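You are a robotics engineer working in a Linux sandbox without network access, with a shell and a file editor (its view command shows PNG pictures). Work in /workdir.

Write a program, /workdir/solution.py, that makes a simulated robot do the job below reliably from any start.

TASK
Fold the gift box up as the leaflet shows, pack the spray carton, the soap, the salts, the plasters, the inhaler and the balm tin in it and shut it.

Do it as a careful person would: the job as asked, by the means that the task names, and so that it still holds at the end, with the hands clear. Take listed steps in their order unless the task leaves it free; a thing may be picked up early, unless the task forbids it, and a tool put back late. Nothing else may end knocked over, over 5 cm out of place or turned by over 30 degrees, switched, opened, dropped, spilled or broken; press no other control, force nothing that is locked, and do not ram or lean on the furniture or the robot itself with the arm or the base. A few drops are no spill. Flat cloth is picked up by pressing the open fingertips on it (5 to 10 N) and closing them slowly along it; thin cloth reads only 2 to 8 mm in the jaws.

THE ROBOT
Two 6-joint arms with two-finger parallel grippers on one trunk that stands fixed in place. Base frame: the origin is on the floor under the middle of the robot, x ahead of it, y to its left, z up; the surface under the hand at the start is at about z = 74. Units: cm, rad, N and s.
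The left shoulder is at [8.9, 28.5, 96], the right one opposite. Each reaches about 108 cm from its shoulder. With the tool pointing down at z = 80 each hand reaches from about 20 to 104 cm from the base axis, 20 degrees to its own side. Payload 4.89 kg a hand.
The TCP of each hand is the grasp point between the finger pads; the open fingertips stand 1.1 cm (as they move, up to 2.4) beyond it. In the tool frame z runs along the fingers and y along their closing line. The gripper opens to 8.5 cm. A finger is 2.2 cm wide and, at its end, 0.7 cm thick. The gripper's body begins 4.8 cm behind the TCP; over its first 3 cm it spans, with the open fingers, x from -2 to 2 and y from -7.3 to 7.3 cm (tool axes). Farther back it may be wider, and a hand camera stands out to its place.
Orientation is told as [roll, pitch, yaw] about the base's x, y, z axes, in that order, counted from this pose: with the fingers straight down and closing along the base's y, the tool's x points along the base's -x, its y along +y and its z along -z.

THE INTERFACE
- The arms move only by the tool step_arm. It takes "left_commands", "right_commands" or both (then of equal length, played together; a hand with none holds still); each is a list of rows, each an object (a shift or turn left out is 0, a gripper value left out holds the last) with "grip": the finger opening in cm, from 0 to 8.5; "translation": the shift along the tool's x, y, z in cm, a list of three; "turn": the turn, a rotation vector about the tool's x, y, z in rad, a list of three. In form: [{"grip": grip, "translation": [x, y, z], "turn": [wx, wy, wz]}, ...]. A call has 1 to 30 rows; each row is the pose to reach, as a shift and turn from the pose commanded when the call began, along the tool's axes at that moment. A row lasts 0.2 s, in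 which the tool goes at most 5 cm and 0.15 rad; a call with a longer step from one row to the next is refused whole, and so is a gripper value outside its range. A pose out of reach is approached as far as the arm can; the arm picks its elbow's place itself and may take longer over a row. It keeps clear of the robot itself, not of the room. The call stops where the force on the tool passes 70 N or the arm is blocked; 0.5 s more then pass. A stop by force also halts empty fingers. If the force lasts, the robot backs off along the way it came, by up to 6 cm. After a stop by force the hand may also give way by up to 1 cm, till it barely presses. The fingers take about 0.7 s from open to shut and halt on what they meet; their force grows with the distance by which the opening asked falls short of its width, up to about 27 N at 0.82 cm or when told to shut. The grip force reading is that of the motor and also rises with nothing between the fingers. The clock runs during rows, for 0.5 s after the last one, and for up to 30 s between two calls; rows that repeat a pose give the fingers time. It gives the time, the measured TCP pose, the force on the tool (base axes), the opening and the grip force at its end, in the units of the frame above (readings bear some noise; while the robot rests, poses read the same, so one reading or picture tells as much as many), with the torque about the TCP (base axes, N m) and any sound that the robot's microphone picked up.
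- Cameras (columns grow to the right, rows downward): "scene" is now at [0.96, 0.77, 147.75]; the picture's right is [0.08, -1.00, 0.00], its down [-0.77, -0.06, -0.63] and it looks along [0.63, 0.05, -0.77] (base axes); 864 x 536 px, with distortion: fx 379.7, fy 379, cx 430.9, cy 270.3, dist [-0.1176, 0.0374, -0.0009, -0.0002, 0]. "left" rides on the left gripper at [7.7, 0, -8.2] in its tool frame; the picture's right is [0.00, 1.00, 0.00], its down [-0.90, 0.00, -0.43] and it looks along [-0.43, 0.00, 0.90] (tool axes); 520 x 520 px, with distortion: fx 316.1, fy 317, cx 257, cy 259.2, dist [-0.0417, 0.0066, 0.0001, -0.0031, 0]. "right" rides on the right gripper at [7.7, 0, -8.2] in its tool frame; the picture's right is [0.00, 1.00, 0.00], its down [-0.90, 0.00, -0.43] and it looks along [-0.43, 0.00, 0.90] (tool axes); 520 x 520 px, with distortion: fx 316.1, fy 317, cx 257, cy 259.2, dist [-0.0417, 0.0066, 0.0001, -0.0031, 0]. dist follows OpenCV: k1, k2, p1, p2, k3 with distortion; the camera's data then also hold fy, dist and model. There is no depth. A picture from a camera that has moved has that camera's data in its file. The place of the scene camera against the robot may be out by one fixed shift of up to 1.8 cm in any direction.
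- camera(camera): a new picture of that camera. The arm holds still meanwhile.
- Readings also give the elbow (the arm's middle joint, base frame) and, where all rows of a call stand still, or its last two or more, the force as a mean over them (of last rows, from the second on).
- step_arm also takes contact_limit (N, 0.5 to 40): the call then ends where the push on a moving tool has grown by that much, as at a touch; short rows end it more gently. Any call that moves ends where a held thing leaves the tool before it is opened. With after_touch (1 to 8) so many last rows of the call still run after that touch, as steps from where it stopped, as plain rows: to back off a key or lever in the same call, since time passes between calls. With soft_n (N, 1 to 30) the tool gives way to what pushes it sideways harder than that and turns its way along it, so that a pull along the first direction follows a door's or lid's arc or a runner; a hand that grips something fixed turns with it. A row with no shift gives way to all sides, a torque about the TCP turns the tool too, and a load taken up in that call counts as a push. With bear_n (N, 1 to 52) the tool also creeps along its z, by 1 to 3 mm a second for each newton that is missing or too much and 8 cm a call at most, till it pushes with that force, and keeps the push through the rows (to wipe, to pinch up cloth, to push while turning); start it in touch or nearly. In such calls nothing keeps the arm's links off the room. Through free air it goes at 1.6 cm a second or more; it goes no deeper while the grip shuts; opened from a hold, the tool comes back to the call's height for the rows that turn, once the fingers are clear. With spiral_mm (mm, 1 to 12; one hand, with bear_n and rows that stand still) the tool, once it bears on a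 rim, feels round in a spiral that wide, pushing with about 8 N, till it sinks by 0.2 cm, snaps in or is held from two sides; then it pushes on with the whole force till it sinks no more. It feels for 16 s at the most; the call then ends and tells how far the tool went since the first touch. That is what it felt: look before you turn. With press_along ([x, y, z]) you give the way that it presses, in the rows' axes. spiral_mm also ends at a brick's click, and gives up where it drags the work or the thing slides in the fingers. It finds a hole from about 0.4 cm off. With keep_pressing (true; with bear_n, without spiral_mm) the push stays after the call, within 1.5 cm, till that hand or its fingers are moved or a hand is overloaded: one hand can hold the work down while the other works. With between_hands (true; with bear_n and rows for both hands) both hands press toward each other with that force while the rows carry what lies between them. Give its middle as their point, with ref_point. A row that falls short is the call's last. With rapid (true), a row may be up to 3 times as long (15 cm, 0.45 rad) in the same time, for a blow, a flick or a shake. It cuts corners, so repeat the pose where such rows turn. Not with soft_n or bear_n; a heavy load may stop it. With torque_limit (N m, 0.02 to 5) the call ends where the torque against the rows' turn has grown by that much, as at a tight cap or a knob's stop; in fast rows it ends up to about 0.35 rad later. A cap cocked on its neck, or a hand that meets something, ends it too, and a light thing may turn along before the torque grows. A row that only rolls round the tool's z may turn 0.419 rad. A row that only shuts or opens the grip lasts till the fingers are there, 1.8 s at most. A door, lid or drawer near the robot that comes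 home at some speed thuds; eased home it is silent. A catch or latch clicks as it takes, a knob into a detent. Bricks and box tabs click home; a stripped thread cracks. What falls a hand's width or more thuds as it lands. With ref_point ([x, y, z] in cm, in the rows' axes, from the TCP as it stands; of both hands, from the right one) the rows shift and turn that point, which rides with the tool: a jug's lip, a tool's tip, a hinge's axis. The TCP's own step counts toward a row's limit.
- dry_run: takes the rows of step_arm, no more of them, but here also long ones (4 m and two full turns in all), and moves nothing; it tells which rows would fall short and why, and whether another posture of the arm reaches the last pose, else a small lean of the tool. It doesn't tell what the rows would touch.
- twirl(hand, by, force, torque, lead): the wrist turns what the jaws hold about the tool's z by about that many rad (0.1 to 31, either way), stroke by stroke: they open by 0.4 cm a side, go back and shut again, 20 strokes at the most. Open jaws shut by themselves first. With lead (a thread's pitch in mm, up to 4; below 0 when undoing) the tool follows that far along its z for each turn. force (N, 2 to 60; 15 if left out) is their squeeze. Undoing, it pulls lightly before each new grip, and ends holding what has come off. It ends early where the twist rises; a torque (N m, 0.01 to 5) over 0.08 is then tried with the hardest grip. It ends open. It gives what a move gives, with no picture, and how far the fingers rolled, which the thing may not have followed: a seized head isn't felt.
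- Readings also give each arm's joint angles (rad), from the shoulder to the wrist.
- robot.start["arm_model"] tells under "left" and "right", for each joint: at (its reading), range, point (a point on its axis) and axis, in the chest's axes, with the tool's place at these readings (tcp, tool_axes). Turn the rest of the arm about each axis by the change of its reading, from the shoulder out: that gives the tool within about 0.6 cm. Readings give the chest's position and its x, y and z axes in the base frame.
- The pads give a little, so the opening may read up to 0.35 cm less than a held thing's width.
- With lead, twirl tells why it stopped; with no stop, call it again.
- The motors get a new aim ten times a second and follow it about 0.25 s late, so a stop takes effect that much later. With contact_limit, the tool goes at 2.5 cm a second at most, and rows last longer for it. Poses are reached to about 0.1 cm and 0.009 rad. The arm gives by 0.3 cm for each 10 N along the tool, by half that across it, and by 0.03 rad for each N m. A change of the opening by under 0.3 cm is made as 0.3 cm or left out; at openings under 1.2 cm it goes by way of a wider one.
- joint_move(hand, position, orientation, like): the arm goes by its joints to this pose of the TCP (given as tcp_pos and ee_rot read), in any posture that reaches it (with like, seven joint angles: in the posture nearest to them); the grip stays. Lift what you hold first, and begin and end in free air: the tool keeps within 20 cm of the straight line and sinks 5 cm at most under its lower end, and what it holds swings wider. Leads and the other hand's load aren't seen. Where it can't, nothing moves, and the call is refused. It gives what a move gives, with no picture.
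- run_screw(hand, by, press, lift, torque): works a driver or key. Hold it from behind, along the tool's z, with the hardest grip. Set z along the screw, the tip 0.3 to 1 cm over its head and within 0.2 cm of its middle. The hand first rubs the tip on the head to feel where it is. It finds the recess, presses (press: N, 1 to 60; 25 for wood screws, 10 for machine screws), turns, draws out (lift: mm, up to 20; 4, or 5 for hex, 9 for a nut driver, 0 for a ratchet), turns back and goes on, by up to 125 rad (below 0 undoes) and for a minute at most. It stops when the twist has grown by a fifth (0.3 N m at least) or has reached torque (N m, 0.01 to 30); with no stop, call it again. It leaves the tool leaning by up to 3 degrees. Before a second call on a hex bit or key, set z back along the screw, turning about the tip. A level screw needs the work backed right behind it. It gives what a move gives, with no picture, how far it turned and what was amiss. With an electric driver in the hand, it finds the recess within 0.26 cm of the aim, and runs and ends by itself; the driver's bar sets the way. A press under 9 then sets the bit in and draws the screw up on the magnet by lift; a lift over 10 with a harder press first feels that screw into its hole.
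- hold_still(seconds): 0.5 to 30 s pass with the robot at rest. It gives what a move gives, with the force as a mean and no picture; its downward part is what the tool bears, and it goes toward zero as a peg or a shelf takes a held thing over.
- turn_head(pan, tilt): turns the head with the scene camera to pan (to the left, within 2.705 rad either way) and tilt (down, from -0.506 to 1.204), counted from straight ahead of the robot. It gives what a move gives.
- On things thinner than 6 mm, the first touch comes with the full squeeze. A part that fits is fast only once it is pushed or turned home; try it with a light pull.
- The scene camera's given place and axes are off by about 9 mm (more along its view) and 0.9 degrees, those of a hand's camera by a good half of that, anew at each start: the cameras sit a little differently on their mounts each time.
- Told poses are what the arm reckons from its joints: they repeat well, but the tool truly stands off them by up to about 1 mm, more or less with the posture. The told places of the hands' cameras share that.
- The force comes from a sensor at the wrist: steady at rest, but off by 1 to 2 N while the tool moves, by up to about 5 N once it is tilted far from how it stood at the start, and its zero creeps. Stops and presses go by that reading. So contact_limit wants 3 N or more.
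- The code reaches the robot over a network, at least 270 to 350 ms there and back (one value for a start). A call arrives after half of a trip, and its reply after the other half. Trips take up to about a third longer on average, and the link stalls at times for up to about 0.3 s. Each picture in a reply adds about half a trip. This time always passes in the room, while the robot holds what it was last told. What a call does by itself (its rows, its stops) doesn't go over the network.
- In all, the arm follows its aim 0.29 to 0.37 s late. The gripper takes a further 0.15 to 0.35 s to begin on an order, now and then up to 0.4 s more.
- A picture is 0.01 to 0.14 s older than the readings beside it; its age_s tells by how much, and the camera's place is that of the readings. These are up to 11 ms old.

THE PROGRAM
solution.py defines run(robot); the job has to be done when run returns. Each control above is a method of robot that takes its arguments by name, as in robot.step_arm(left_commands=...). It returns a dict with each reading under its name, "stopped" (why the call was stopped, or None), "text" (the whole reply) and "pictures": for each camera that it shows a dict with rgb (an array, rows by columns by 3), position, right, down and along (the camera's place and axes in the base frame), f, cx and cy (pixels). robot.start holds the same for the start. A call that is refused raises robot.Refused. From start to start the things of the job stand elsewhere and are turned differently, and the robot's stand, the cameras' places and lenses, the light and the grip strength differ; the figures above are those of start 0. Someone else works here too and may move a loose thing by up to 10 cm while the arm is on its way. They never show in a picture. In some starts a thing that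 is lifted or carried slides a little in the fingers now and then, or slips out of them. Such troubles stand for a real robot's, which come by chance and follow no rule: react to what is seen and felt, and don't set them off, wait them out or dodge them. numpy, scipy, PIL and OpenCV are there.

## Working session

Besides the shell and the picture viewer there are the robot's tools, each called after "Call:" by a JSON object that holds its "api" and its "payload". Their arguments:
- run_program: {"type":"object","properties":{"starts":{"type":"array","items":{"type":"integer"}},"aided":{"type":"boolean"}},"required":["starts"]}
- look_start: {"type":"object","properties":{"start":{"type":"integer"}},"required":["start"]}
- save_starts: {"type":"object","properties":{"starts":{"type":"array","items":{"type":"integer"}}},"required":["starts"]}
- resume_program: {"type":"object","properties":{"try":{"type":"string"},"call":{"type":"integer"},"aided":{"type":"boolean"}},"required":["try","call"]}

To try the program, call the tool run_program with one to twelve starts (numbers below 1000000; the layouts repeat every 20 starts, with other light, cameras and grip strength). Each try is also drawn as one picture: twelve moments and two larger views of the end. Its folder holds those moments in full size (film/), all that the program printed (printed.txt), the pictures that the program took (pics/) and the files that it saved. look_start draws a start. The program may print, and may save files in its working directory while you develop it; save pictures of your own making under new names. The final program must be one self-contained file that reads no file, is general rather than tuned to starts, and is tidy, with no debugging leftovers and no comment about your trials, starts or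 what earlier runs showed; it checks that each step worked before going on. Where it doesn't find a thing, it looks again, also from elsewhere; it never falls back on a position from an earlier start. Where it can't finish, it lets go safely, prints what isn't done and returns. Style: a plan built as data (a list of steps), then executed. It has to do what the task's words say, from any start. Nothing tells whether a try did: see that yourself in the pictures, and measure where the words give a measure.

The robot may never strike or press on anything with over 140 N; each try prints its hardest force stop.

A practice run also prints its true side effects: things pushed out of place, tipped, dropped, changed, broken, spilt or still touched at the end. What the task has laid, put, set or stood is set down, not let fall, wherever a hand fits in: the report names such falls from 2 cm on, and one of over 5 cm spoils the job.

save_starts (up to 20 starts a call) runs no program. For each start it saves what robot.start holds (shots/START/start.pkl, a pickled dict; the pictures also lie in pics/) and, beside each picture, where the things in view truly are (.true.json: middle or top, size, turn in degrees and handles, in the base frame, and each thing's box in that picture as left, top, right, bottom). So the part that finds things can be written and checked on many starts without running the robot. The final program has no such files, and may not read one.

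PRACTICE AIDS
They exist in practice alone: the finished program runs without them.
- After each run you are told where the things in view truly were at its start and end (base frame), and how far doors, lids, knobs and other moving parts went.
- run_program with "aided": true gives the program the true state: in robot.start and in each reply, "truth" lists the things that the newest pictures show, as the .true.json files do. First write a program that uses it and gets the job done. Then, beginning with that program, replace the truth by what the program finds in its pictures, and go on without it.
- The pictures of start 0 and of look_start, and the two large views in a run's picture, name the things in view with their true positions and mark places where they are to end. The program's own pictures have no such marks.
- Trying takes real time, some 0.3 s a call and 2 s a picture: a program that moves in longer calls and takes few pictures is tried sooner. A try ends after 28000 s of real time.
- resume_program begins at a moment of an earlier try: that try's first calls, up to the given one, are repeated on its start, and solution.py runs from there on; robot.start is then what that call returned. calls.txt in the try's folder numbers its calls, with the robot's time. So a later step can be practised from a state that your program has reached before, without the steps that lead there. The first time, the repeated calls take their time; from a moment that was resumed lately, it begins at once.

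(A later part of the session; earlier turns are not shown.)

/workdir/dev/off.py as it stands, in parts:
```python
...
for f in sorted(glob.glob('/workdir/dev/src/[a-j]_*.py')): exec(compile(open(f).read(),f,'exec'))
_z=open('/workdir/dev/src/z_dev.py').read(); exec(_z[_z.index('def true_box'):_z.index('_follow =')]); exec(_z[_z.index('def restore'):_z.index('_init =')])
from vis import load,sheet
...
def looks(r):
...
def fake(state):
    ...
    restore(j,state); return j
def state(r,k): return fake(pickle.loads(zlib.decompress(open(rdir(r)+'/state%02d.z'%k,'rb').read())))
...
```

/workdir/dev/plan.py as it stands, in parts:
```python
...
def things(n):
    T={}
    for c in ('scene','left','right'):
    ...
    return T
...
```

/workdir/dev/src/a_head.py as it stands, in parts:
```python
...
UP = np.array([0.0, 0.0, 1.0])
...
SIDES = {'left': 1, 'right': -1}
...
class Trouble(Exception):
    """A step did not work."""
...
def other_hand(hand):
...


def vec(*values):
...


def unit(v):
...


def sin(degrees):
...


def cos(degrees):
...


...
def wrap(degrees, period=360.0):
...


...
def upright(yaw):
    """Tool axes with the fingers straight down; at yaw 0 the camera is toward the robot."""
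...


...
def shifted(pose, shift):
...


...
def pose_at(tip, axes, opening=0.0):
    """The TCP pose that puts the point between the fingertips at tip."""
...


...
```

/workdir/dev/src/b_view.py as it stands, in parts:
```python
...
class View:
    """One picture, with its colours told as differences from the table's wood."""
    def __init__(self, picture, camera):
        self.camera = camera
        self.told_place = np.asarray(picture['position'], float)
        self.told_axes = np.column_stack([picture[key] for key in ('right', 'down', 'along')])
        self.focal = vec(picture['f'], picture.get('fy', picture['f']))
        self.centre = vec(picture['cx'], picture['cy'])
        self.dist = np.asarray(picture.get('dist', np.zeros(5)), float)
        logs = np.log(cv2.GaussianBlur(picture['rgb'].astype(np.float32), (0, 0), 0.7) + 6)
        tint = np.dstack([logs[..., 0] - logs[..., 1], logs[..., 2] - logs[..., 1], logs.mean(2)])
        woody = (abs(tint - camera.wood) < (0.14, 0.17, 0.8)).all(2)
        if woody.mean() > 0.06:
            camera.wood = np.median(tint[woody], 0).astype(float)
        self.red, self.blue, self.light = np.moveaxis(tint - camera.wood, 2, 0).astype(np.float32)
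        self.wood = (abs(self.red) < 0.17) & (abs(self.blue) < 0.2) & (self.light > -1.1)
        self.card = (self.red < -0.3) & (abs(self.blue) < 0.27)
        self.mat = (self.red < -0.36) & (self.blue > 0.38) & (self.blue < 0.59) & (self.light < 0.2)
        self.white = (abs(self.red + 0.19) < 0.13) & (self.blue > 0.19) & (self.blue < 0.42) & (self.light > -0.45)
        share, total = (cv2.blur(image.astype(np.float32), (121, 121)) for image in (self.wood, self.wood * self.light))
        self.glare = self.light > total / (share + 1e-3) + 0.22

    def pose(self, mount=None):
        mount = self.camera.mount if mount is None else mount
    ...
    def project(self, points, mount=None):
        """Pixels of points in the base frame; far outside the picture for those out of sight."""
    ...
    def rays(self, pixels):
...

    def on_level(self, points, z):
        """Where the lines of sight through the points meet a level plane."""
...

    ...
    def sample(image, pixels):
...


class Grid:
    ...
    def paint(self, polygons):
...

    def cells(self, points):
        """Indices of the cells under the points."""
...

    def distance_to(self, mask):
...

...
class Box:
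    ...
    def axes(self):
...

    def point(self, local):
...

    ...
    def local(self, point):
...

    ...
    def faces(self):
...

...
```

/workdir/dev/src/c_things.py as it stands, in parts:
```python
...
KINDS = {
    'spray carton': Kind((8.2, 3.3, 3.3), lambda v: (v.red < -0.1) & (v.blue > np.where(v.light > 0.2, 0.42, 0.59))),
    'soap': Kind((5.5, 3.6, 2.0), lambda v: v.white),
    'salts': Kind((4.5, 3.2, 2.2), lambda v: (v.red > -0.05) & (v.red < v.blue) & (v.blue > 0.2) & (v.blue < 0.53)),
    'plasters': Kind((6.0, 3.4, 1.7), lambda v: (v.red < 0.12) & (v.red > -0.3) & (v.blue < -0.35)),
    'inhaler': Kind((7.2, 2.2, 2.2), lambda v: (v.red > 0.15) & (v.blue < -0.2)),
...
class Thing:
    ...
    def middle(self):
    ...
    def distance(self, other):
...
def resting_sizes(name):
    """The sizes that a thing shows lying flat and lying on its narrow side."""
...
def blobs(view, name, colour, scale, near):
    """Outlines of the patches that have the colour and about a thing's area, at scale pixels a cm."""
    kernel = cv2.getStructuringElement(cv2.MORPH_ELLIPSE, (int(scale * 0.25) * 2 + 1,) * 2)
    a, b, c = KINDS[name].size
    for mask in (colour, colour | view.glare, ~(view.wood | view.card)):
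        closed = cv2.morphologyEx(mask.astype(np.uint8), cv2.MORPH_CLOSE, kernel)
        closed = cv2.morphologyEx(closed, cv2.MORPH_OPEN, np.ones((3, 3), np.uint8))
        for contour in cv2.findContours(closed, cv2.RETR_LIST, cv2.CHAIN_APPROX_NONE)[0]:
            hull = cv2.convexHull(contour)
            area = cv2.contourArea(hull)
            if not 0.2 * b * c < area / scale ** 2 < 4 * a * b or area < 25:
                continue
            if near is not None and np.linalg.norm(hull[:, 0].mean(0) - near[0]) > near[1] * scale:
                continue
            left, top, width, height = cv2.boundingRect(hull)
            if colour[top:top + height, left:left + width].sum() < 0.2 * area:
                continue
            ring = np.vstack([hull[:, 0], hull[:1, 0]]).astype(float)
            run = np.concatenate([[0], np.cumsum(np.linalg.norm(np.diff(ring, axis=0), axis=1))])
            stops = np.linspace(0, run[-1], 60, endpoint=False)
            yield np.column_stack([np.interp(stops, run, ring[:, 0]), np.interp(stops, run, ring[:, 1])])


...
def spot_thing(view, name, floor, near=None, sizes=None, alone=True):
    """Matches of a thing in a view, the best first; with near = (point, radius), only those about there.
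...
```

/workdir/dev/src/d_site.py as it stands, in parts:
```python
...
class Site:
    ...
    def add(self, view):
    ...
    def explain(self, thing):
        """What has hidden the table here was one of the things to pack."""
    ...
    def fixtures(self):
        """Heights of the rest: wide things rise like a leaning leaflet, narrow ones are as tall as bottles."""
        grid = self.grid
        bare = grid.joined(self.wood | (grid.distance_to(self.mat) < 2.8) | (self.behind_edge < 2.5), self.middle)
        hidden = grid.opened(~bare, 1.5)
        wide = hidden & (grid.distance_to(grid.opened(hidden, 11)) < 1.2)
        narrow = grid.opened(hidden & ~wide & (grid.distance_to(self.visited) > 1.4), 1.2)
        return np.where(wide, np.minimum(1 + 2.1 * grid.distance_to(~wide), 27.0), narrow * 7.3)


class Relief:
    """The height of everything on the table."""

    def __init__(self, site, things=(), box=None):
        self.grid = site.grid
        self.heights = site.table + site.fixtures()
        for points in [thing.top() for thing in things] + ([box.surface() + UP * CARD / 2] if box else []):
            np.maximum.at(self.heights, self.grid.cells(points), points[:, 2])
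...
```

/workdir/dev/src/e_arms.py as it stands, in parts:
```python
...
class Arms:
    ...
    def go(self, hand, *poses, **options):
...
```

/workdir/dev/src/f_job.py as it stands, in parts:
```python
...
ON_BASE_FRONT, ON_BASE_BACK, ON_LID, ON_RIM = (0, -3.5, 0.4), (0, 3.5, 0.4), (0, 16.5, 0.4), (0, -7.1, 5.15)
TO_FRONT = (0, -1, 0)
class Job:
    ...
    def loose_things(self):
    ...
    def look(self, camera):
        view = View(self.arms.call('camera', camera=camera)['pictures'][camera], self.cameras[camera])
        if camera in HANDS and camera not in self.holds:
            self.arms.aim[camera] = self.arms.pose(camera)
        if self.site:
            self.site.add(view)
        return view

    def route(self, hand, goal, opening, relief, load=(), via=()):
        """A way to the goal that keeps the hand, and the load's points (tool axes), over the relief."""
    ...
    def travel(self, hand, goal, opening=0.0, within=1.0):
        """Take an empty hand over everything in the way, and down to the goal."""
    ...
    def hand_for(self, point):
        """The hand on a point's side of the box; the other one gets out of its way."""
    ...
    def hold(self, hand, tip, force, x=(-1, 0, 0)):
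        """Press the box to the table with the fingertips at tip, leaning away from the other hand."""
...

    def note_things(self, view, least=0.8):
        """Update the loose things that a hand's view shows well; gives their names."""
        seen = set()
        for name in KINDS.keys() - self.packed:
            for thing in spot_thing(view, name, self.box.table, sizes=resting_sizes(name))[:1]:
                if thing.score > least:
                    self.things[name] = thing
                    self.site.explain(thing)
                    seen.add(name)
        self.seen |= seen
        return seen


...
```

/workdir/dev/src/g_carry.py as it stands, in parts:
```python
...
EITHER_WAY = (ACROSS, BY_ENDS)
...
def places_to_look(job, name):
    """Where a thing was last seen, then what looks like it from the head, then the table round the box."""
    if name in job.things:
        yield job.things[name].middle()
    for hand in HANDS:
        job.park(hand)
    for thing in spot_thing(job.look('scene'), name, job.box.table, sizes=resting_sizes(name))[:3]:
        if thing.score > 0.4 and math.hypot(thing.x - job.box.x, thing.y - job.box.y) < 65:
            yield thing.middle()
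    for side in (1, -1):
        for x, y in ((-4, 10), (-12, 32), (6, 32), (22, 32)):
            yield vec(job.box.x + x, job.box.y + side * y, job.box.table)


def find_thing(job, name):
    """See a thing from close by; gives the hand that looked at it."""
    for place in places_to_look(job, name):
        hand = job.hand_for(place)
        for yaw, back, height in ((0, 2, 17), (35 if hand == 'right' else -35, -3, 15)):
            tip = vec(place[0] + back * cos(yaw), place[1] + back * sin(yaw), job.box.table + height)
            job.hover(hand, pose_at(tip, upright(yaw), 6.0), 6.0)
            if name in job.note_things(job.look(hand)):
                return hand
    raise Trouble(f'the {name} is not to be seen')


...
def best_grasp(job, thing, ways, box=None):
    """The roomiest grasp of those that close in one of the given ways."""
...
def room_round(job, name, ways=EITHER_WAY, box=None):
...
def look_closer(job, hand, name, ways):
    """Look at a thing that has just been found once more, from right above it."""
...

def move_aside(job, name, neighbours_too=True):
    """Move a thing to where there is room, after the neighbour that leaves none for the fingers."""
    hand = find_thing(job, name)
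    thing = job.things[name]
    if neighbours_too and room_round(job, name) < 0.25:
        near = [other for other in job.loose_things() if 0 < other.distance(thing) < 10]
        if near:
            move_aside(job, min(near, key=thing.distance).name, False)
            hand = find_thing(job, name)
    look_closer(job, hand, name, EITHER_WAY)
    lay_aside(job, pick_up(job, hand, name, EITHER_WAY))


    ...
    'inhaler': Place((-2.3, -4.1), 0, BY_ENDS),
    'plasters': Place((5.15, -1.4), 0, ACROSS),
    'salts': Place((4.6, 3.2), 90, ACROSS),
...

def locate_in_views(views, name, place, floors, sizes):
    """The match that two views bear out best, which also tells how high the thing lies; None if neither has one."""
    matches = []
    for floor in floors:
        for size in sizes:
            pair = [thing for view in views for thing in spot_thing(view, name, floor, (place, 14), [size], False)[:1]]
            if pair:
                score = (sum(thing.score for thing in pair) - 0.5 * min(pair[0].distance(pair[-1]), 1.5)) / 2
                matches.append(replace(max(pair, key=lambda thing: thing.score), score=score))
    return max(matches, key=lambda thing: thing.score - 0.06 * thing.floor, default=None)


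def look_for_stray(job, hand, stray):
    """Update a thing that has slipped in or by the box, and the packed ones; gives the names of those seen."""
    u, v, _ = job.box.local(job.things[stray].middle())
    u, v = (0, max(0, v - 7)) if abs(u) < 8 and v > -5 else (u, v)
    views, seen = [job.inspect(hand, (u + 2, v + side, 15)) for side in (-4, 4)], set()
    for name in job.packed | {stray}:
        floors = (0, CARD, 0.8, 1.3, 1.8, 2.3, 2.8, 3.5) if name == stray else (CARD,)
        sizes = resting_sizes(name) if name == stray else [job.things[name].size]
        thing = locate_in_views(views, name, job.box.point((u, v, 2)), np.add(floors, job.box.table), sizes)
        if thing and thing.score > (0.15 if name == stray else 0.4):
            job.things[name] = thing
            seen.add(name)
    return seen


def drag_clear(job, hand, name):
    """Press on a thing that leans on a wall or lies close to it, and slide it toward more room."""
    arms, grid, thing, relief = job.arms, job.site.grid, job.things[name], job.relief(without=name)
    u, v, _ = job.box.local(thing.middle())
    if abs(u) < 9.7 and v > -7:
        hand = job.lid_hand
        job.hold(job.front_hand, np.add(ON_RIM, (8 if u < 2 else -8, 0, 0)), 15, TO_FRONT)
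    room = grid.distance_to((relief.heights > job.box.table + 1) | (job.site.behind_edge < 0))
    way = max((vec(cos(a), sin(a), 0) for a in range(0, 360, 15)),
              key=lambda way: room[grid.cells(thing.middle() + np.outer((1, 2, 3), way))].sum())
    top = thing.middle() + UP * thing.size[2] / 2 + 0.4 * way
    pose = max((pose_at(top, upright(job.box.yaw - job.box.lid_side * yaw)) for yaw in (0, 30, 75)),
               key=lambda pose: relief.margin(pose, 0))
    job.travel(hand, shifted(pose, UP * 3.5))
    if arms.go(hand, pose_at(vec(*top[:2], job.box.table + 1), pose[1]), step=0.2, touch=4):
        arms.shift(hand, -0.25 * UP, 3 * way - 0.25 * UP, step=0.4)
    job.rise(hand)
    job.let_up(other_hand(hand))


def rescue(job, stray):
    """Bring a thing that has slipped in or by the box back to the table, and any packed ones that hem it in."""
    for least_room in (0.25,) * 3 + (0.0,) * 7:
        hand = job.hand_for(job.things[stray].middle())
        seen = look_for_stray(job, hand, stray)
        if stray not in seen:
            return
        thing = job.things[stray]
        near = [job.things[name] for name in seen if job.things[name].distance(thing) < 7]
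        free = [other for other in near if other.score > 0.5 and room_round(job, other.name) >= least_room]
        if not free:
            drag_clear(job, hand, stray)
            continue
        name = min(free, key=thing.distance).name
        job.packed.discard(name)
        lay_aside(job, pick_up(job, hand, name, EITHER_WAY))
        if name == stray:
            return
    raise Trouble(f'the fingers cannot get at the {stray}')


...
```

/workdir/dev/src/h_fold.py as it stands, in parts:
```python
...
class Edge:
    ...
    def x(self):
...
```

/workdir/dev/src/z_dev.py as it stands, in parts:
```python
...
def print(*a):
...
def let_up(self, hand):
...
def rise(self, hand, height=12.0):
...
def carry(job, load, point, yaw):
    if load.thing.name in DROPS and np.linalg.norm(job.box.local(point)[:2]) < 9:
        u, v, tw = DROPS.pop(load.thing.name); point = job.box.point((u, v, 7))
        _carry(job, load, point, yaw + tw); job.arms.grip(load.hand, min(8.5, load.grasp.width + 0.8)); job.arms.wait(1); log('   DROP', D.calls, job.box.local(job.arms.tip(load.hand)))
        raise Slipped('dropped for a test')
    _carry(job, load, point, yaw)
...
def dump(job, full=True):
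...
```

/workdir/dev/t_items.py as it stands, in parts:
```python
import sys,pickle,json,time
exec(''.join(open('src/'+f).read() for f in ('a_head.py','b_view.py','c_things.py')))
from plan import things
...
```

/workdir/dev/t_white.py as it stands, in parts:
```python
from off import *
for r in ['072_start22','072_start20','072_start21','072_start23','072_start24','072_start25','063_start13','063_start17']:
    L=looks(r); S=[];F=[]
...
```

```bash
cd /workdir/dev; python3 - <<'E'
def sub(f, a, b):
    p='src/'+f; s=open(p).read(); assert s.count(a)==1,(f,a,s.count(a)); open(p,'w').write(s.replace(a,b))
s=open('src/g_carry.py').read()
a=s.index('def drag_clear'); b=s.index('def rescue')
s=s[:a]+s[b:]
new='''def roomiest_shift(job, thing, lengths):
    """The shift of a thing that leads through the freest space to where the fingers have room."""
    grid = job.site.grid
    room = grid.distance_to((job.relief(without=thing.name).heights > job.box.table + 1) | (job.site.behind_edge < 0))

    def merit(shift):
        passed = room[grid.cells(thing.middle() + np.outer(np.linspace(0.2, 1, 5), shift))]
        margin = best_grasp(job, replace(thing, x=thing.x + shift[0], y=thing.y + shift[1]), EITHER_WAY).margin
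        return np.minimum(passed, thing.size[0] / 2 + 1).min() + 0.2 * passed.mean() + 0.7 * margin

    return max((length * vec(cos(a), sin(a), 0) for a in range(0, 360, 20) for length in lengths), key=merit)


def drag_clear(job, hand, name):
    """Press on a thing that the fingers cannot get round, and slide it toward more room."""
    arms, thing, relief = job.arms, job.things[name], job.relief(without=name)
    u, v, _ = job.box.local(thing.middle())
    is_inside = abs(u) < 9.7 and -7 < v < 12
    if is_inside:
        hand = job.lid_hand
        job.hold(job.front_hand, np.add(ON_RIM, (8 if u < 2 else -8, 0, 0)), 15, TO_FRONT)
    shift = roomiest_shift(job, thing, (3,) if is_inside else (3, 6))
    top = thing.middle() + UP * thing.size[2] / 2 + 0.4 * unit(shift)
    yaws = job.box.yaw - job.box.lid_side * vec(0, 30, 75) if is_inside else (0, 30, -30, 60, -60, 90, -90, 120, -120)
    pose = max((pose_at(top, upright(yaw)) for yaw in yaws),
               key=lambda pose: 2 * relief.margin(pose, 0) + relief.margin(shifted(pose, shift), 0))
    job.travel(hand, shifted(pose, UP * 3.5))
    if arms.go(hand, pose_at(vec(*top[:2], job.box.table + 1), pose[1]), step=0.2, touch=4):
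        arms.shift(hand, -0.25 * UP)
        arms.shift(hand, shift, step=0.4, touch=15)
    job.rise(hand)
    job.let_up(other_hand(hand))


'''
s=s.replace('def move_aside(',new+'def move_aside(')
open('src/g_carry.py','w').write(s)
sub('g_carry.py','''    """Move a thing to where there is room, after the neighbour that leaves none for the fingers."""
    hand = find_thing(job, name)
    thing = job.things[name]
    if neighbours_too and room_round(job, name) < 0.25:
        near = [other for other in job.loose_things() if 0 < other.distance(thing) < 10]
        if near:
            move_aside(job, min(near, key=thing.distance).name, False)
            hand = find_thing(job, name)
    look_closer(job, hand, name, EITHER_WAY)
''','''    """Move a thing to where there is room. If the fingers have none, its neighbour goes first, or it is dragged."""
    hand = find_thing(job, name)
    for least_room in (0.25, 0.25, 0.0, 0.0):
        if room_round(job, name) >= least_room:
            break
        thing = job.things[name]
        near = [other for other in job.loose_things() if 0 < other.distance(thing) < 10]
        if near and neighbours_too:
            move_aside(job, min(near, key=thing.distance).name, False)
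        else:
            drag_clear(job, hand, name)
        hand = find_thing(job, name)
    look_closer(job, hand, name, EITHER_WAY)
''')
sub('g_carry.py','''def locate_in_views(views, name, place, floors, sizes):
    """The match that two views bear out best, which also tells how high the thing lies; None if neither has one."""
    matches = []
    for floor in floors:
        for size in sizes:
            pair = [thing for view in views for thing in spot_thing(view, name, floor, (place, 14), [size], False)[:1]]
            if pair:
''','''def locate_in_views(job, views, name, place, floors, sizes):
    """The match that two views bear out best, which also tells how high the thing lies; None if neither has one."""
    grid, matches = job.site.grid, []
    by_box = grid.distance_to(grid.paint(job.box.faces())) < 3

    def best_in(view, floor, size):
        found = spot_thing(view, name, job.box.table + floor, (place, 14), [size], alone=False)
        return [thing for thing in found if by_box[grid.cells(thing.middle()[None])][0]][:1]

    for floor in floors:
        for size in sizes:
            pair = [thing for view in views for thing in best_in(view, floor, size)]
            if pair:
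''')
sub('g_carry.py',"locate_in_views(views, name, job.box.point((u, v, 2)), np.add(floors, job.box.table), sizes)","locate_in_views(job, views, name, job.box.point((u, v, 2)), floors, sizes)")
E
cat > t_drag.py <<'E'
from off import *
r='072_start22'; L=looks(r); j=state(r,19)
t=j.things['soap']; print(j.box.local(t.middle()), room_round(j,'soap'))
t0=time.time(); s=roomiest_shift(j,t,(3,6)); print(s@j.box.axes(), time.time()-t0, best_grasp(j,replace(t,x=t.x+s[0],y=t.y+s[1]),EITHER_WAY).margin)
rel=j.relief(without='soap'); top=t.middle()+UP
print([(y,rel.margin(pose_at(top,upright(y)),0),rel.margin(pose_at(top+s,upright(y)),0)) for y in (0,30,-30,60,-60,90,-90,120,-120)])
# in-box cases
for r,c,n in (('069_start13',330,'inhaler'),('069_start13',345,'inhaler'),('069_start13',451,'plasters'),('069_start13',466,'plasters')):
    j=state(r,21); l=[l for l in looks(r) if l['call']>c][0]; site=j.site; j=fake(l['state']); j.site=site
    t=j.things[n]; s=roomiest_shift(j,t,(3,)); print(n,j.box.local(t.middle()),s@j.box.axes(),best_grasp(j,replace(t,x=t.x+s[0],y=t.y+s[1]),EITHER_WAY).margin)
E
python3 t_drag.py
```

```text
[14.42 13.67  1.  ] -1.0
[5.02 3.29 0.  ] 0.9181616306304932 1.2
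[(0, 1.2, 1.2), (30, 0.25, 0.8), (-30, 0.0, 1.2), (60, 0.0, 1.2), (-60, -1.0, 1.2), (90, 0.25, 1.2), (-90, 0.25, 1.2), (120, 0.0, 1.2), (-120, 0.0, 1.2)]
inhaler [ 0.2  -3.36  1.4 ] [ 2.47 -1.7   0.  ] -1.0
inhaler [ 1.52 -4.09  1.1 ] [2.13 2.11 0.  ] 0.25
plasters [ 5.56 -4.16  1.15] [0.32 2.98 0.  ] 0.5
plasters [ 5.4  -2.57  1.65] [0.31 2.98 0.  ] 1.2
```

```bash
cd /workdir/dev; sed -i 's/by_box = grid.distance_to(grid.paint(job.box.faces())) < 3$/by_box = grid.distance_to(grid.paint(job.box.faces())) < sizes[0][0] \/ 2 + 0.5/' src/g_carry.py; cat mkat; ./mk dev from=072_start22:18
```

```text
#!/usr/bin/env python3
# mkat RUN STEP LOOKCALL : state file for resuming at the moment of a look; writes runs/RUN/state99.z -> use from=RUN:STEP at=1
import sys; sys.path.insert(0,'/workdir/dev')
from off import *
r,k,c=sys.argv[1],int(sys.argv[2]),int(sys.argv[3])
s=pickle.loads(zlib.decompress(open(rdir(r)+'/state%02d.z'%k,'rb').read()))
l=[l for l in looks(r) if l['call']==c][0]; s.update(l['state']); s['aim']=l['pose']
open(rdir(r)+'/state99.z','wb').write(zlib.compress(pickle.dumps(s)))
072_start22 call 292
```

Call:
{"api": "resume_program", "payload": {"try": "072_start22", "call": 292, "aided": true}}

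```text
start 22: the program ran to its end; ended at 1092 s after 189 calls; force stops 0; side effects: none; picture: runs/073_start22/film.png
truly, at the start (base frame, cm): gift box middle [46.7, -12.5, 74.1], turned 8.0 degrees; spray carton middle [40.3, 25.6, 75.6], turned -11.0 degrees; gift box inside top [46.7, -12.4, 74.3], turned 8.0 degrees; soap middle [39.4, 40.3, 75.0], turned -84.0 degrees; salts middle [61.8, 2.2, 75.1], turned 84.0 degrees; plasters middle [42.9, -36.3, 74.8], turned 16.0 degrees; inhaler middle [60.0, -40.9, 75.1], turned 116.0 degrees; balm tin middle [58.0, 33.4, 74.9], turned -60.0 degrees; purple sample bottle middle [51.6, -49.0, 77.5], turned -78.0 degrees; gift box right front ear middle [60.0, -20.6, 74.1], turned to -0.0 degrees (shut 90.0, open 0.0); gift box inner wall middle [48.8, -27.4, 74.1], turned to 0.0 degrees (shut 90.0, open 0.0); green sample bottle middle [57.6, -58.0, 77.5], turned -96.0 degrees; gift box wall top middle [48.4, -24.7, 74.1], turned to -0.0 degrees (shut 90.0, open 0.0); gift box front wall middle [48.0, -22.0, 74.1], turned to -0.0 degrees (shut 90.0, open 0.0); yellow sample bottle middle [40.6, -50.0, 77.5], turned -105.0 degrees; red sample bottle middle [45.6, -57.0, 77.5], turned -87.0 degrees
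truly, at the end (base frame, cm): gift box middle [47.2, -12.4, 74.1], turned 7.0 degrees; spray carton middle [40.3, 25.6, 75.6], turned -11.0 degrees; gift box inside top [47.1, -12.2, 74.3], turned 7.0 degrees; soap middle [62.0, -4.5, 75.0], turned -16.0 degrees; salts middle [60.6, 24.1, 75.1], turned 90.0 degrees; plasters middle [42.9, -36.3, 74.8], turned 16.0 degrees; inhaler middle [60.0, -40.9, 75.1], turned 116.0 degrees; balm tin middle [58.0, 33.4, 74.9], turned -60.0 degrees; gift box lid flap middle [44.6, 8.6, 87.5], turned to 52.2 degrees (shut 90.0, open 0.0); green sample bottle middle [57.6, -58.0, 77.5], turned -96.0 degrees; purple sample bottle middle [51.6, -49.0, 77.5], turned -78.0 degrees; gift box lid middle [45.2, 3.7, 81.3], turned to 3.6 degrees (shut 90.0, open 0.0); gift box left lid wing middle [36.5, 1.7, 82.8], turned to 100.0 degrees (shut 90.0, open 0.0); gift box right lid wing middle [54.1, 3.8, 82.8], turned to 100.5 degrees (shut 90.0, open 0.0); red sample bottle middle [45.6, -57.0, 77.5], turned -87.0 degrees; yellow sample bottle middle [40.6, -50.0, 77.5], turned -105.0 degrees
truly, parts that move: gift box right front ear turns from 90 (shut) to 0 (open) degrees: -0 at the start, -18.9 to 145.3 on the way, 89.6 at the end; gift box inner wall turns from 90 (shut) to 0 (open) degrees: 0 at the start, 0 to 109.2 on the way, 98.2 at the end; gift box wall top turns from 90 (shut) to 0 (open) degrees: -0 at the start, -0.3 to 97.6 on the way, 80.9 at the end; gift box front wall turns from 90 (shut) to 0 (open) degrees: -0 at the start, -0 to 90.9 on the way, 89.5 at the end; gift box lid turns from 90 (shut) to 0 (open) degrees: 0 at the start, -0.2 to 14.2 on the way, 3.6 at the end; gift box lid flap turns from 90 (shut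) to 0 (open) degrees: 0 at the start, 0 to 97.8 on the way, 52.2 at the end; gift box right lid wing turns from 90 (shut) to 0 (open) degrees: 0 at the start, 0 to 172 on the way, 100.5 at the end; gift box left lid wing turns from 90 (shut) to 0 (open) degrees: 0 at the start, 0 to 171.3 on the way, 100 at the end
pack the soap: it has slipped out of the fingers
pack the soap: the soap is no longer where it was seen
pack the soap: the soap is not to be seen
pack the soap: the soap is not to be seen
pack the soap: the soap is not to be seen
Not done: pack the soap; pack the balm tin; pack the inhaler; pack the plasters; pack the salts; pack the spray carton; shut the lid
```

```bash
cd /workdir/dev; ./sm 1 | cut -c1-170
```

```text
== 073_start22
  18@292 stop 303 stopped in row 25 (left hand): the held thing left the tool; the commanded pose is now the 
  18@292 !! pack the soap: it has slipped out of the fingers 
  18@292 into 311 1.6s unseen {'soap'} 
  18@292 !! pack the soap: the soap is no longer where it was seen 
  18@292 !! pack the soap: the soap is not to be seen 
  18@292 !! pack the soap: the soap is not to be seen 
  18@292 !! pack the soap: the soap is not to be seen 
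  18@292 !! Not done: pack the soap; pack the balm tin; pack the inhaler; pack the plasters; pack the salts; pack the spray carton; shut the lid 
  angles | last 18@292
```

```bash
cd /workdir/dev; cat > t_soap.py <<'E'
from off import *
L=looks('073_start22'); ims=[]
for l in L[3:22]:
    j=fake(l['state']); v=View(l['pic'],j.cameras[l['camera']]); t=l['truth'].get('soap')
    m=spot_thing(v,'soap',j.box.table,sizes=resting_sizes('soap'))
    print(l['call'],l['camera'],t and (t['centre'],t.get('tilt')),[(round(x.x,1),round(x.y,1),round(x.score,2)) for x in m[:2]])
    if t and len(ims)<8 and l['call']>311:
        p=v.project(vec(*t['centre'])).astype(int); im=l['pic']['rgb']; a=np.pad(im,((80,80),(80,80),(0,0)))[p[1]:p[1]+160,p[0]:p[0]+160]
        w=np.pad(v.white*255,80)[p[1]:p[1]+160,p[0]:p[0]+160].astype(np.uint8)
        ims.append(np.vstack([a,np.dstack([w]*3)]))
cv2.imwrite('/tmp/a.png',np.hstack(ims)[...,::-1])
E
python3 t_soap.py
```

```text
309 left ([62.0, -4.5, 75.0], 0) [(np.float64(62.1), np.float64(-4.2), np.float64(0.8))]
311 left ([62.0, -4.5, 75.0], 0) []
313 left ([62.0, -4.5, 75.0], 0) []
315 left ([62.0, -4.5, 75.0], 0) []
317 scene ([62.0, -4.5, 75.0], 0) [(np.float64(76.6), np.float64(78.8), np.float64(0.52)), (np.float64(57.6), np.float64(102.1), np.float64(0.49))]
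319 left ([62.0, -4.5, 75.0], 0) [(np.float64(57.8), np.float64(-12.4), np.float64(0.12))]
321 left ([62.0, -4.5, 75.0], 0) []
323 left ([62.0, -4.5, 75.0], 0) [(np.float64(47.9), np.float64(31.5), np.float64(0.14))]
325 left ([62.0, -4.5, 75.0], 0) [(np.float64(66.7), np.float64(7.8), np.float64(0.07))]
327 left ([62.0, -4.5, 75.0], 0) [(np.float64(95.0), np.float64(34.5), np.float64(0.09))]
329 left ([62.0, -4.5, 75.0], 0) []
331 left ([62.0, -4.5, 75.0], 0) [(np.float64(99.0), np.float64(9.3), np.float64(0.27)), (np.float64(84.5), np.float64(32.4), np.float64(0.24))]
333 left ([62.0, -4.5, 75.0], 0) []
336 right ([62.0, -4.5, 75.0], 0) [(np.float64(59.7), np.float64(-10.8), np.float64(0.18))]
338 right ([62.0, -4.5, 75.0], 0) []
340 right ([62.0, -4.5, 75.0], 0) [(np.float64(51.1), np.float64(-54.9), np.float64(0.05))]
342 right ([62.0, -4.5, 75.0], 0) []
344 right ([62.0, -4.5, 75.0], 0) [(np.float64(71.0), np.float64(-31.9), np.float64(0.33)), (np.float64(70.8), np.float64(-56.0), np.float64(0.27))]
346 right ([62.0, -4.5, 75.0], 0) [(np.float64(42.9), np.float64(-36.9), np.float64(0.82)), (np.float64(74.1), np.float64(-24.9), np.float64(0.19))]
```

View /tmp/a.png

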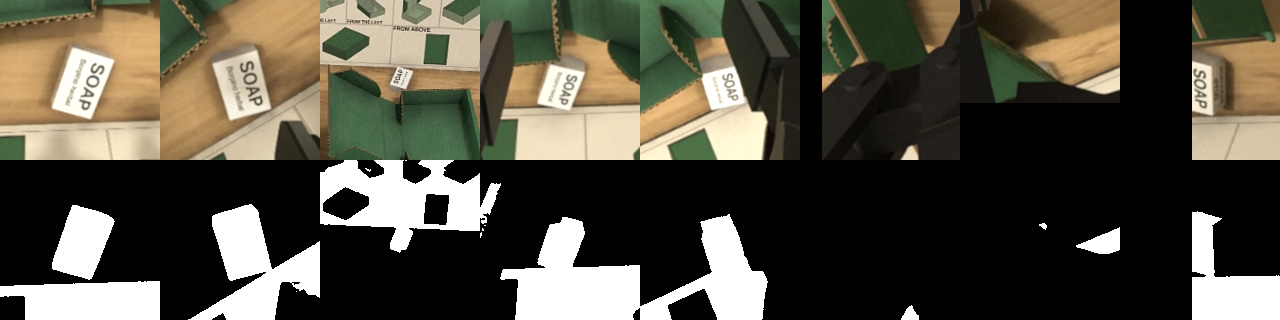

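```bash
cd /workdir/dev; cat > t_conf.py <<'E'
from off import *
from multiprocessing import Pool
def f(r):
    out=[]
    for l in looks(r):
        if l['camera']=='scene' or not l['state']['box']: continue
        j=fake(l['state']); v=View(l['pic'],j.cameras[l['camera']]); T=l['truth']
        for n in KINDS:
            for m in spot_thing(v,n,j.box.table,sizes=resting_sizes(n))[:1]:
                if m.score<0.7: continue
                px=v.project(m.top())[None]; sh={k:float(v.sample(K.colour(v),px).mean()) for k,K in KINDS.items()}
                good=n in T and np.linalg.norm(m.middle()[:2]-T[n]['centre'][:2])<2
                o=max((k for k in sh if k!=n),key=sh.get)
                near=min(T,key=lambda k:np.linalg.norm(m.middle()[:2]-T[k]['centre'][:2]) if 'centre' in T[k] else 99) if T else None
                out.append((r,l['call'],n,good,round(m.score,2),round(sh[n],2),o,round(sh[o],2),near))
    return out
R=['073_start22']+[d.split('/')[-1] for d in sorted(glob.glob('/workdir/runs/072*')+glob.glob('/workdir/runs/063*'))]
with Pool(6) as p: A=sum(p.map(f,R),[])
pickle.dump(A,open('/tmp/conf.pkl','wb'))
print(len(A))
for a in A:
    if not a[3] and a[4]>0.75: print('BAD',*a)
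G=[a for a in A if a[3] and a[7]>0.15 and a[4]>0.8]; print(len(G))
for a in sorted(G,key=lambda a:a[5]-a[7])[:14]: print('ok',*a)
E
nproc; timeout 570 python3 t_conf.py; ./lk 073_start22 346 1 0.8
```

```text
2
968
BAD 073_start22 346 soap False 0.82 0.35 plasters 0.0 plasters
44
ok 063_start17 3 spray carton True 0.98 0.25 soap 0.72 spray carton
ok 073_start22 346 plasters True 0.98 0.08 soap 0.23 plasters
ok 073_start22 430 plasters True 0.98 0.1 soap 0.2 plasters
ok 073_start22 473 plasters True 0.97 0.11 soap 0.19 plasters
ok 073_start22 387 plasters True 0.98 0.12 soap 0.17 plasters
ok 072_start24 327 balm tin True 0.87 0.46 salts 0.45 balm tin
ok 063_start15 339 balm tin True 0.86 0.41 salts 0.34 balm tin
ok 072_start21 398 balm tin True 0.86 0.48 salts 0.36 balm tin
ok 072_start20 373 balm tin True 0.83 0.5 salts 0.32 balm tin
ok 063_start18 371 balm tin True 0.84 0.51 salts 0.31 balm tin
ok 072_start20 340 balm tin True 0.91 0.53 salts 0.32 balm tin
ok 063_start17 247 salts True 0.93 0.59 soap 0.35 salts
ok 072_start25 6 spray carton True 0.85 0.43 soap 0.18 spray carton
ok 072_start25 332 balm tin True 0.89 0.57 salts 0.29 balm tin
[346]
```

View /tmp/a.png

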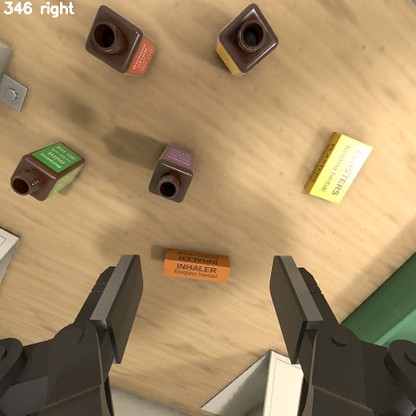

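```bash
cd /workdir/dev; python3 - <<'E'
def sub(f, a, b):
    p='src/'+f; s=open(p).read(); assert s.count(a)==1,(f,a,s.count(a)); open(p,'w').write(s.replace(a,b))
sub('b_view.py',"""        self.glare = self.light > total / (share + 1e-3) + 0.22
""","""        self.glare = self.light > total / (share + 1e-3) + 0.22
        self.fixtures = np.zeros_like(self.wood)
""")
sub('c_things.py',"for mask in (colour, colour | view.glare, ~(view.wood | view.card)):","for mask in (colour, colour & ~view.fixtures, colour | view.glare, ~(view.wood | view.card)):")
sub('d_site.py',"""        return np.where(wide, np.minimum(1 + 2.1 * grid.distance_to(~wide), 27.0), narrow * 7.3)
""","""        return np.where(wide, np.minimum(1 + 2.1 * grid.distance_to(~wide), 27.0), narrow * 7.3)

    def fixtures_in(self, view):
        \"\"\"The pixels of a view whose lines of sight end under the fixtures.\"\"\"
        rows, columns = view.wood.shape
        pixels = np.dstack(np.meshgrid(np.arange(1, columns, 3), np.arange(1, rows, 3)))
        ends = view.on_level(view.pose()[0] + view.rays(pixels), self.table)
        covered = (self.grid.distance_to(self.fixtures() > 0) < 0.5)[self.grid.cells(ends)]
        return cv2.resize(covered.reshape(pixels.shape[:2]).astype(np.uint8), (columns, rows)) > 0
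""")
sub('f_job.py',"""            self.site.add(view)
        return view
""","""            self.site.add(view)
            view.fixtures = self.site.fixtures_in(view)
        return view
""")
sub('f_job.py',"""        seen = set()
        for name in KINDS.keys() - self.packed:
            for thing in spot_thing(view, name, self.box.table, sizes=resting_sizes(name))[:1]:
                if thing.score > least:
                    self.things[name] = thing
                    self.site.explain(thing)
                    seen.add(name)
        self.seen |= seen
        return seen
""","""        matches = [thing for name in KINDS if name not in self.packed
                   for thing in spot_thing(view, name, self.box.table, sizes=resting_sizes(name))[:1]]
        seen = {thing.name: thing for thing in matches if thing.score > 0.8
                and not any(other.score > thing.score and other.distance(thing) < 2 for other in matches)}
        for thing in seen.values():
            self.site.explain(thing)
        self.things.update(seen)
        self.seen.update(seen)
        return seen
""")
sub('f_job.py','''    def note_things(self, view, least=0.8):
        """Update the loose things that a hand's view shows well; gives their names."""''','''    def note_things(self, view):
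        """Update the loose things that a hand's view shows well, one for each place; gives them by name."""''')
E
grep -n "note_things" src/*.py; cat > t_soap2.py <<'E'
from off import *
r='073_start22'; site=state(r,19).site
for l in looks(r)[2:24]:
    j=fake(l['state']); v=View(l['pic'],j.cameras[l['camera']]); t=l['truth'].get('soap'); t0=time.time(); v.fixtures=site.fixtures_in(v); t1=time.time()-t0
    m=spot_thing(v,'soap',j.box.table,sizes=resting_sizes('soap'))
    print(l['call'],l['camera'],'%.2f'%t1,t and t['centre'],t and t['yaw'],['%.1f %.1f y%.0f s%.2f'%(x.x,x.y,wrap(x.yaw,180),x.score) for x in m[:2]])
E
python3 t_soap2.py
```

```text
src/f_job.py:145:    def note_things(self, view):
src/f_job.py:218:        job.note_things(view)
src/g_carry.py:70:            if name in job.note_things(job.look(hand)):
src/h_fold.py:107:            job.note_things(view)
301 left 0.01 [39.5, 40.3, 75.0] -84.0 ['39.4 40.2 y-88 s0.47']
309 left 0.01 [62.0, -4.5, 75.0] -16.0 ['62.1 -4.2 y-15 s0.80']
311 left 0.01 [62.0, -4.5, 75.0] -16.0 ['62.1 -4.5 y-17 s0.99']
313 left 0.01 [62.0, -4.5, 75.0] -16.0 ['62.2 -4.4 y-16 s0.83']
315 left 0.01 [62.0, -4.5, 75.0] -16.0 ['62.3 -4.5 y-16 s0.92']
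317 scene 0.01 [62.0, -4.5, 75.0] -16.0 ['62.5 -4.5 y-17 s0.87', '76.6 78.8 y21 s0.52']
319 left 0.01 [62.0, -4.5, 75.0] -16.0 ['62.4 -4.5 y-17 s0.72', '57.8 -12.4 y-23 s0.12']
321 left 0.01 [62.0, -4.5, 75.0] -16.0 ['62.3 -4.7 y-19 s0.58']
323 left 0.01 [62.0, -4.5, 75.0] -16.0 ['47.9 31.5 y31 s0.14']
325 left 0.01 [62.0, -4.5, 75.0] -16.0 ['66.7 7.8 y52 s0.07']
327 left 0.01 [62.0, -4.5, 75.0] -16.0 ['91.8 33.8 y84 s0.41', '85.1 17.0 y-90 s0.23']
329 left 0.01 [62.0, -4.5, 75.0] -16.0 []
331 left 0.01 [62.0, -4.5, 75.0] -16.0 ['99.0 9.3 y-6 s0.27', '84.5 32.4 y31 s0.24']
333 left 0.01 [62.0, -4.5, 75.0] -16.0 ['65.4 17.8 y-51 s0.02']
336 right 0.01 [62.0, -4.5, 75.0] -16.0 ['61.8 -3.7 y-84 s0.41', '79.1 -20.9 y0 s0.22']
338 right 0.01 [62.0, -4.5, 75.0] -16.0 ['62.3 -4.3 y-21 s0.37']
340 right 0.01 [62.0, -4.5, 75.0] -16.0 ['51.9 -55.0 y-29 s0.18']
342 right 0.01 [62.0, -4.5, 75.0] -16.0 []
344 right 0.01 [62.0, -4.5, 75.0] -16.0 ['71.0 -31.9 y31 s0.33', '70.8 -56.0 y-29 s0.27']
346 right 0.01 [62.0, -4.5, 75.0] -16.0 ['42.9 -36.9 y15 s0.82', '74.1 -24.9 y12 s0.19']
348 right 0.01 [62.0, -4.5, 75.0] -16.0 []
354 right 0.01 [62.0, -4.5, 75.0] -16.0 ['80.6 -21.7 y17 s0.34', '77.6 -22.5 y7 s0.32']
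```

```bash
cd /workdir/dev; python3 - <<'E'
def sub(f, a, b):
    p='src/'+f; s=open(p).read(); assert s.count(a)==1,(f,a,s.count(a)); open(p,'w').write(s.replace(a,b))
sub('g_carry.py','''    """Where a thing was last seen, then what looks like it from the head, then the table round the box."""
    if name in job.things:
        yield job.things[name].middle()
''','''    """Where a thing was last seen, what looks like it from the head, the table round the box: with how many looks."""
    if name in job.things:
        yield job.things[name].middle(), 4
''')
sub('g_carry.py',"            yield thing.middle()\n","            yield thing.middle(), 4 if thing.score > 0.6 else 2\n")
sub('g_carry.py',"job.box.y + side * y, job.box.table)\n","job.box.y + side * y, job.box.table), 2\n")
sub('g_carry.py','''    for place in places_to_look(job, name):
        hand = job.hand_for(place)
        for yaw, back, height in ((0, 2, 17), (35 if hand == 'right' else -35, -3, 15)):
''','''    for place, looks in places_to_look(job, name):
        hand = job.hand_for(place)
        for outward, back, height in ((0, 2, 17), (35, -3, 15), (-50, 0, 13), (85, 0, 13))[:looks]:
            yaw = -outward * SIDES[hand]
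''')
E
./mk dev from=072_start22:18
```

```text
072_start22 call 292
```

Call:
{"api": "resume_program", "payload": {"try": "072_start22", "call": 292, "aided": true}}

```text
start 22: the program ran to its end; ended at 1067 s after 155 calls; force stops 0; side effects: none; picture: runs/074_start22/film.png
truly, at the start (base frame, cm): gift box middle [46.7, -12.5, 74.1], turned 8.0 degrees; spray carton middle [40.3, 25.6, 75.6], turned -11.0 degrees; gift box inside top [46.7, -12.4, 74.3], turned 8.0 degrees; soap middle [39.4, 40.3, 75.0], turned -84.0 degrees; salts middle [61.8, 2.2, 75.1], turned 84.0 degrees; plasters middle [42.9, -36.3, 74.8], turned 16.0 degrees; inhaler middle [60.0, -40.9, 75.1], turned 116.0 degrees; balm tin middle [58.0, 33.4, 74.9], turned -60.0 degrees; purple sample bottle middle [51.6, -49.0, 77.5], turned -78.0 degrees; gift box right front ear middle [60.0, -20.6, 74.1], turned to -0.0 degrees (shut 90.0, open 0.0); gift box inner wall middle [48.8, -27.4, 74.1], turned to 0.0 degrees (shut 90.0, open 0.0); green sample bottle middle [57.6, -58.0, 77.5], turned -96.0 degrees; gift box wall top middle [48.4, -24.7, 74.1], turned to -0.0 degrees (shut 90.0, open 0.0); gift box front wall middle [48.0, -22.0, 74.1], turned to -0.0 degrees (shut 90.0, open 0.0); yellow sample bottle middle [40.6, -50.0, 77.5], turned -105.0 degrees; red sample bottle middle [45.6, -57.0, 77.5], turned -87.0 degrees
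truly, at the end (base frame, cm): gift box middle [47.2, -12.3, 74.1], turned 7.0 degrees; spray carton middle [44.9, -8.6, 75.9], turned 7.0 degrees; gift box inside top [47.1, -12.1, 74.3], turned 7.0 degrees; soap middle [46.2, -12.7, 75.3], turned 7.0 degrees; salts middle [51.3, -8.4, 75.4], turned -83.0 degrees; plasters middle [52.3, -13.1, 75.1], turned 7.0 degrees; inhaler middle [45.4, -16.5, 75.4], turned -173.0 degrees; balm tin middle [41.3, -13.2, 75.2], turned -73.0 degrees; yellow sample bottle middle [40.6, -50.0, 77.5], turned -105.0 degrees; purple sample bottle middle [51.6, -49.0, 77.5], turned -78.0 degrees; red sample bottle middle [45.6, -57.0, 77.5], turned -87.0 degrees; blue sample bottle middle [39.6, -64.0, 77.5], turned -69.0 degrees; green sample bottle middle [57.6, -58.0, 77.5], turned -96.0 degrees; gift box wall top middle [48.0, -19.1, 79.0], turned to 81.0 degrees (shut 90.0, open 0.0); gift box left front ear middle [41.3, -19.9, 76.6], turned to 89.6 degrees (shut 90.0, open 0.0); gift box back wall middle [46.3, -5.1, 76.6], turned to 87.6 degrees (shut 90.0, open 0.0)
truly, parts that move: gift box right front ear turns from 90 (shut) to 0 (open) degrees: -0 at the start, -0 to 89.6 on the way, 89.6 at the end; gift box inner wall turns from 90 (shut) to 0 (open) degrees: 0 at the start, 0 to 98.2 on the way, 98.1 at the end; gift box wall top turns from 90 (shut) to 0 (open) degrees: -0 at the start, -0 to 81 on the way, 81 at the end; gift box front wall turns from 90 (shut) to 0 (open) degrees: -0 at the start, -0 to 89.5 on the way, 89.5 at the end; gift box lid flap turns from 90 (shut) to 0 (open) degrees: 52.2 at the start, 51.9 to 100.6 on the way, 84.4 at the end; gift box right lid wing turns from 90 (shut) to 0 (open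) degrees: 100.5 at the start, 100.2 to 100.5 on the way, 100.2 at the end; gift box lid turns from 90 (shut) to 0 (open) degrees: 3.6 at the start, 3.6 to 95.2 on the way, 95.2 at the end; gift box left lid wing turns from 90 (shut) to 0 (open) degrees: 100 at the start, 99.7 to 100 on the way, 99.7 at the end
pack the balm tin: the fingers have not closed on the middle of the balm tin
pack the spray carton: it has slipped out of the fingers
```

```bash
cd /workdir/dev; ./sm 1 | cut -c1-170
```

```text
== 074_start22
  19@310 !! pack the balm tin: the fingers have not closed on the middle of the balm tin 
  21@356 seat 367 plast 0.20 [ 0.14 -0.07  0.47] tilt 1
  23@390 stop 400 stopped in row 8 (left hand): the held thing left the tool; the commanded pose is now the 
  23@390 !! pack the spray carton: it has slipped out of the fingers 
  angles 8@5.2 89 91 72 | last 24@420
```

```bash
cd /workdir/dev; python3 - <<'E'
def sub(f, a, b):
    p='src/'+f; s=open(p).read(); assert s.count(a)==1,(f,a,s.count(a)); open(p,'w').write(s.replace(a,b))
sub('g_carry.py','''    job.travel(hand, shifted(pose, UP * 3.5))
    if arms.go(hand, pose_at(vec(*top[:2], job.box.table + 1)''','''    if relief.margin(shifted(pose, UP * 3.5), 0) < 0:
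        raise Trouble(f'the fingers cannot get at the {name}')
    job.travel(hand, shifted(pose, UP * 3.5))
    if arms.go(hand, pose_at(vec(*top[:2], job.box.table + 1)''')
sub('z_dev.py',"point = job.box.point((u, v, 7))","point = job.box.point((u, v, 7 if abs(u) < 11 else 3))")
E
./mk dev from=072_start22:18 stop=22 "drop={'soap':(17,5,-20),'balm tin':(12,15,0),'inhaler':(-12,9,0),'plasters':(-12.5,17,90),'salts':(12,18,0)}"
```

```text
072_start22 call 292
```

Call:
{"api": "resume_program", "payload": {"try": "072_start22", "call": 292, "aided": true}}

```text
start 22: the program ran to its end; ended at 1421 s after 312 calls; force stops 1, the hardest at 70 N; side effects: none; picture: runs/075_start22/film.png
truly, at the start (base frame, cm): gift box middle [46.7, -12.5, 74.1], turned 8.0 degrees; spray carton middle [40.3, 25.6, 75.6], turned -11.0 degrees; gift box inside top [46.7, -12.4, 74.3], turned 8.0 degrees; soap middle [39.4, 40.3, 75.0], turned -84.0 degrees; salts middle [61.8, 2.2, 75.1], turned 84.0 degrees; plasters middle [42.9, -36.3, 74.8], turned 16.0 degrees; inhaler middle [60.0, -40.9, 75.1], turned 116.0 degrees; balm tin middle [58.0, 33.4, 74.9], turned -60.0 degrees; purple sample bottle middle [51.6, -49.0, 77.5], turned -78.0 degrees; gift box right front ear middle [60.0, -20.6, 74.1], turned to -0.0 degrees (shut 90.0, open 0.0); gift box inner wall middle [48.8, -27.4, 74.1], turned to 0.0 degrees (shut 90.0, open 0.0); green sample bottle middle [57.6, -58.0, 77.5], turned -96.0 degrees; gift box wall top middle [48.4, -24.7, 74.1], turned to -0.0 degrees (shut 90.0, open 0.0); gift box front wall middle [48.0, -22.0, 74.1], turned to -0.0 degrees (shut 90.0, open 0.0); yellow sample bottle middle [40.6, -50.0, 77.5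], turned -105.0 degrees; red sample bottle middle [45.6, -57.0, 77.5], turned -87.0 degrees
truly, at the end (base frame, cm): gift box middle [47.1, -12.3, 74.1], turned 6.0 degrees; spray carton middle [40.3, 25.6, 75.6], turned -11.0 degrees; gift box inside top [47.1, -12.2, 74.3], turned 6.0 degrees; soap middle [46.0, -12.7, 75.3], turned 7.0 degrees; salts middle [51.2, -8.5, 75.4], turned 97.0 degrees; plasters middle [52.4, -13.2, 75.1], turned -174.0 degrees; inhaler middle [45.3, -16.4, 75.4], turned 7.0 degrees; balm tin middle [41.1, -13.3, 75.2], turned 124.0 degrees; gift box right back ear middle [53.3, -4.6, 76.6], turned to 86.8 degrees (shut 90.0, open 0.0); gift box right side middle [56.8, -11.2, 76.6], turned to 88.8 degrees (shut 90.0, open 0.0); gift box wall top middle [47.9, -19.1, 79.0], turned to 80.9 degrees (shut 90.0, open 0.0); gift box back wall middle [46.1, -3.1, 75.2], turned to 26.3 degrees (shut 90.0, open 0.0); gift box right front ear middle [54.6, -18.4, 76.6], turned to 89.6 degrees (shut 90.0, open 0.0); gift box inner wall middle [47.9, -18.8, 76.7], turned to 98.2 degrees (shut 90.0, open 0.0); gift box right lid wing middle [54.1, 5.3, 81.2], turned to 100.5 degrees (shut 90.0, open 0.0); gift box front wall middle [47.9, -19.5, 76.6], turned to 89.5 degrees (shut 90.0, open 0.0)
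truly, parts that move: gift box right front ear turns from 90 (shut) to 0 (open) degrees: -0 at the start, -0 to 89.6 on the way, 89.6 at the end; gift box inner wall turns from 90 (shut) to 0 (open) degrees: 0 at the start, 0 to 98.2 on the way, 98.2 at the end; gift box wall top turns from 90 (shut) to 0 (open) degrees: -0 at the start, -0 to 80.9 on the way, 80.9 at the end; gift box front wall turns from 90 (shut) to 0 (open) degrees: -0 at the start, -0 to 89.5 on the way, 89.5 at the end; gift box lid flap turns from 90 (shut) to 0 (open) degrees: 52.2 at the start, 52 to 52.2 on the way, 52 at the end; gift box right lid wing turns from 90 (shut) to 0 (open) degrees: 100.5 at the start, 100.5 to 100.5 on the way, 100.5 at the end; gift box lid turns from 90 (shut) to 0 (open) degrees: 3.6 at the start, 2.5 to 3.6 on the way, 2.5 at the end; gift box left lid wing turns from 90 (shut) to 0 (open) degrees: 100 at the start, 99.9 to 100 on the way, 99.9 at the end
pack the soap: dropped for a test
pack the soap: the fingers have not closed on the middle of the soap
pack the balm tin: dropped for a test
pack the inhaler: dropped for a test
pack the plasters: dropped for a test
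pack the salts: dropped for a test
```

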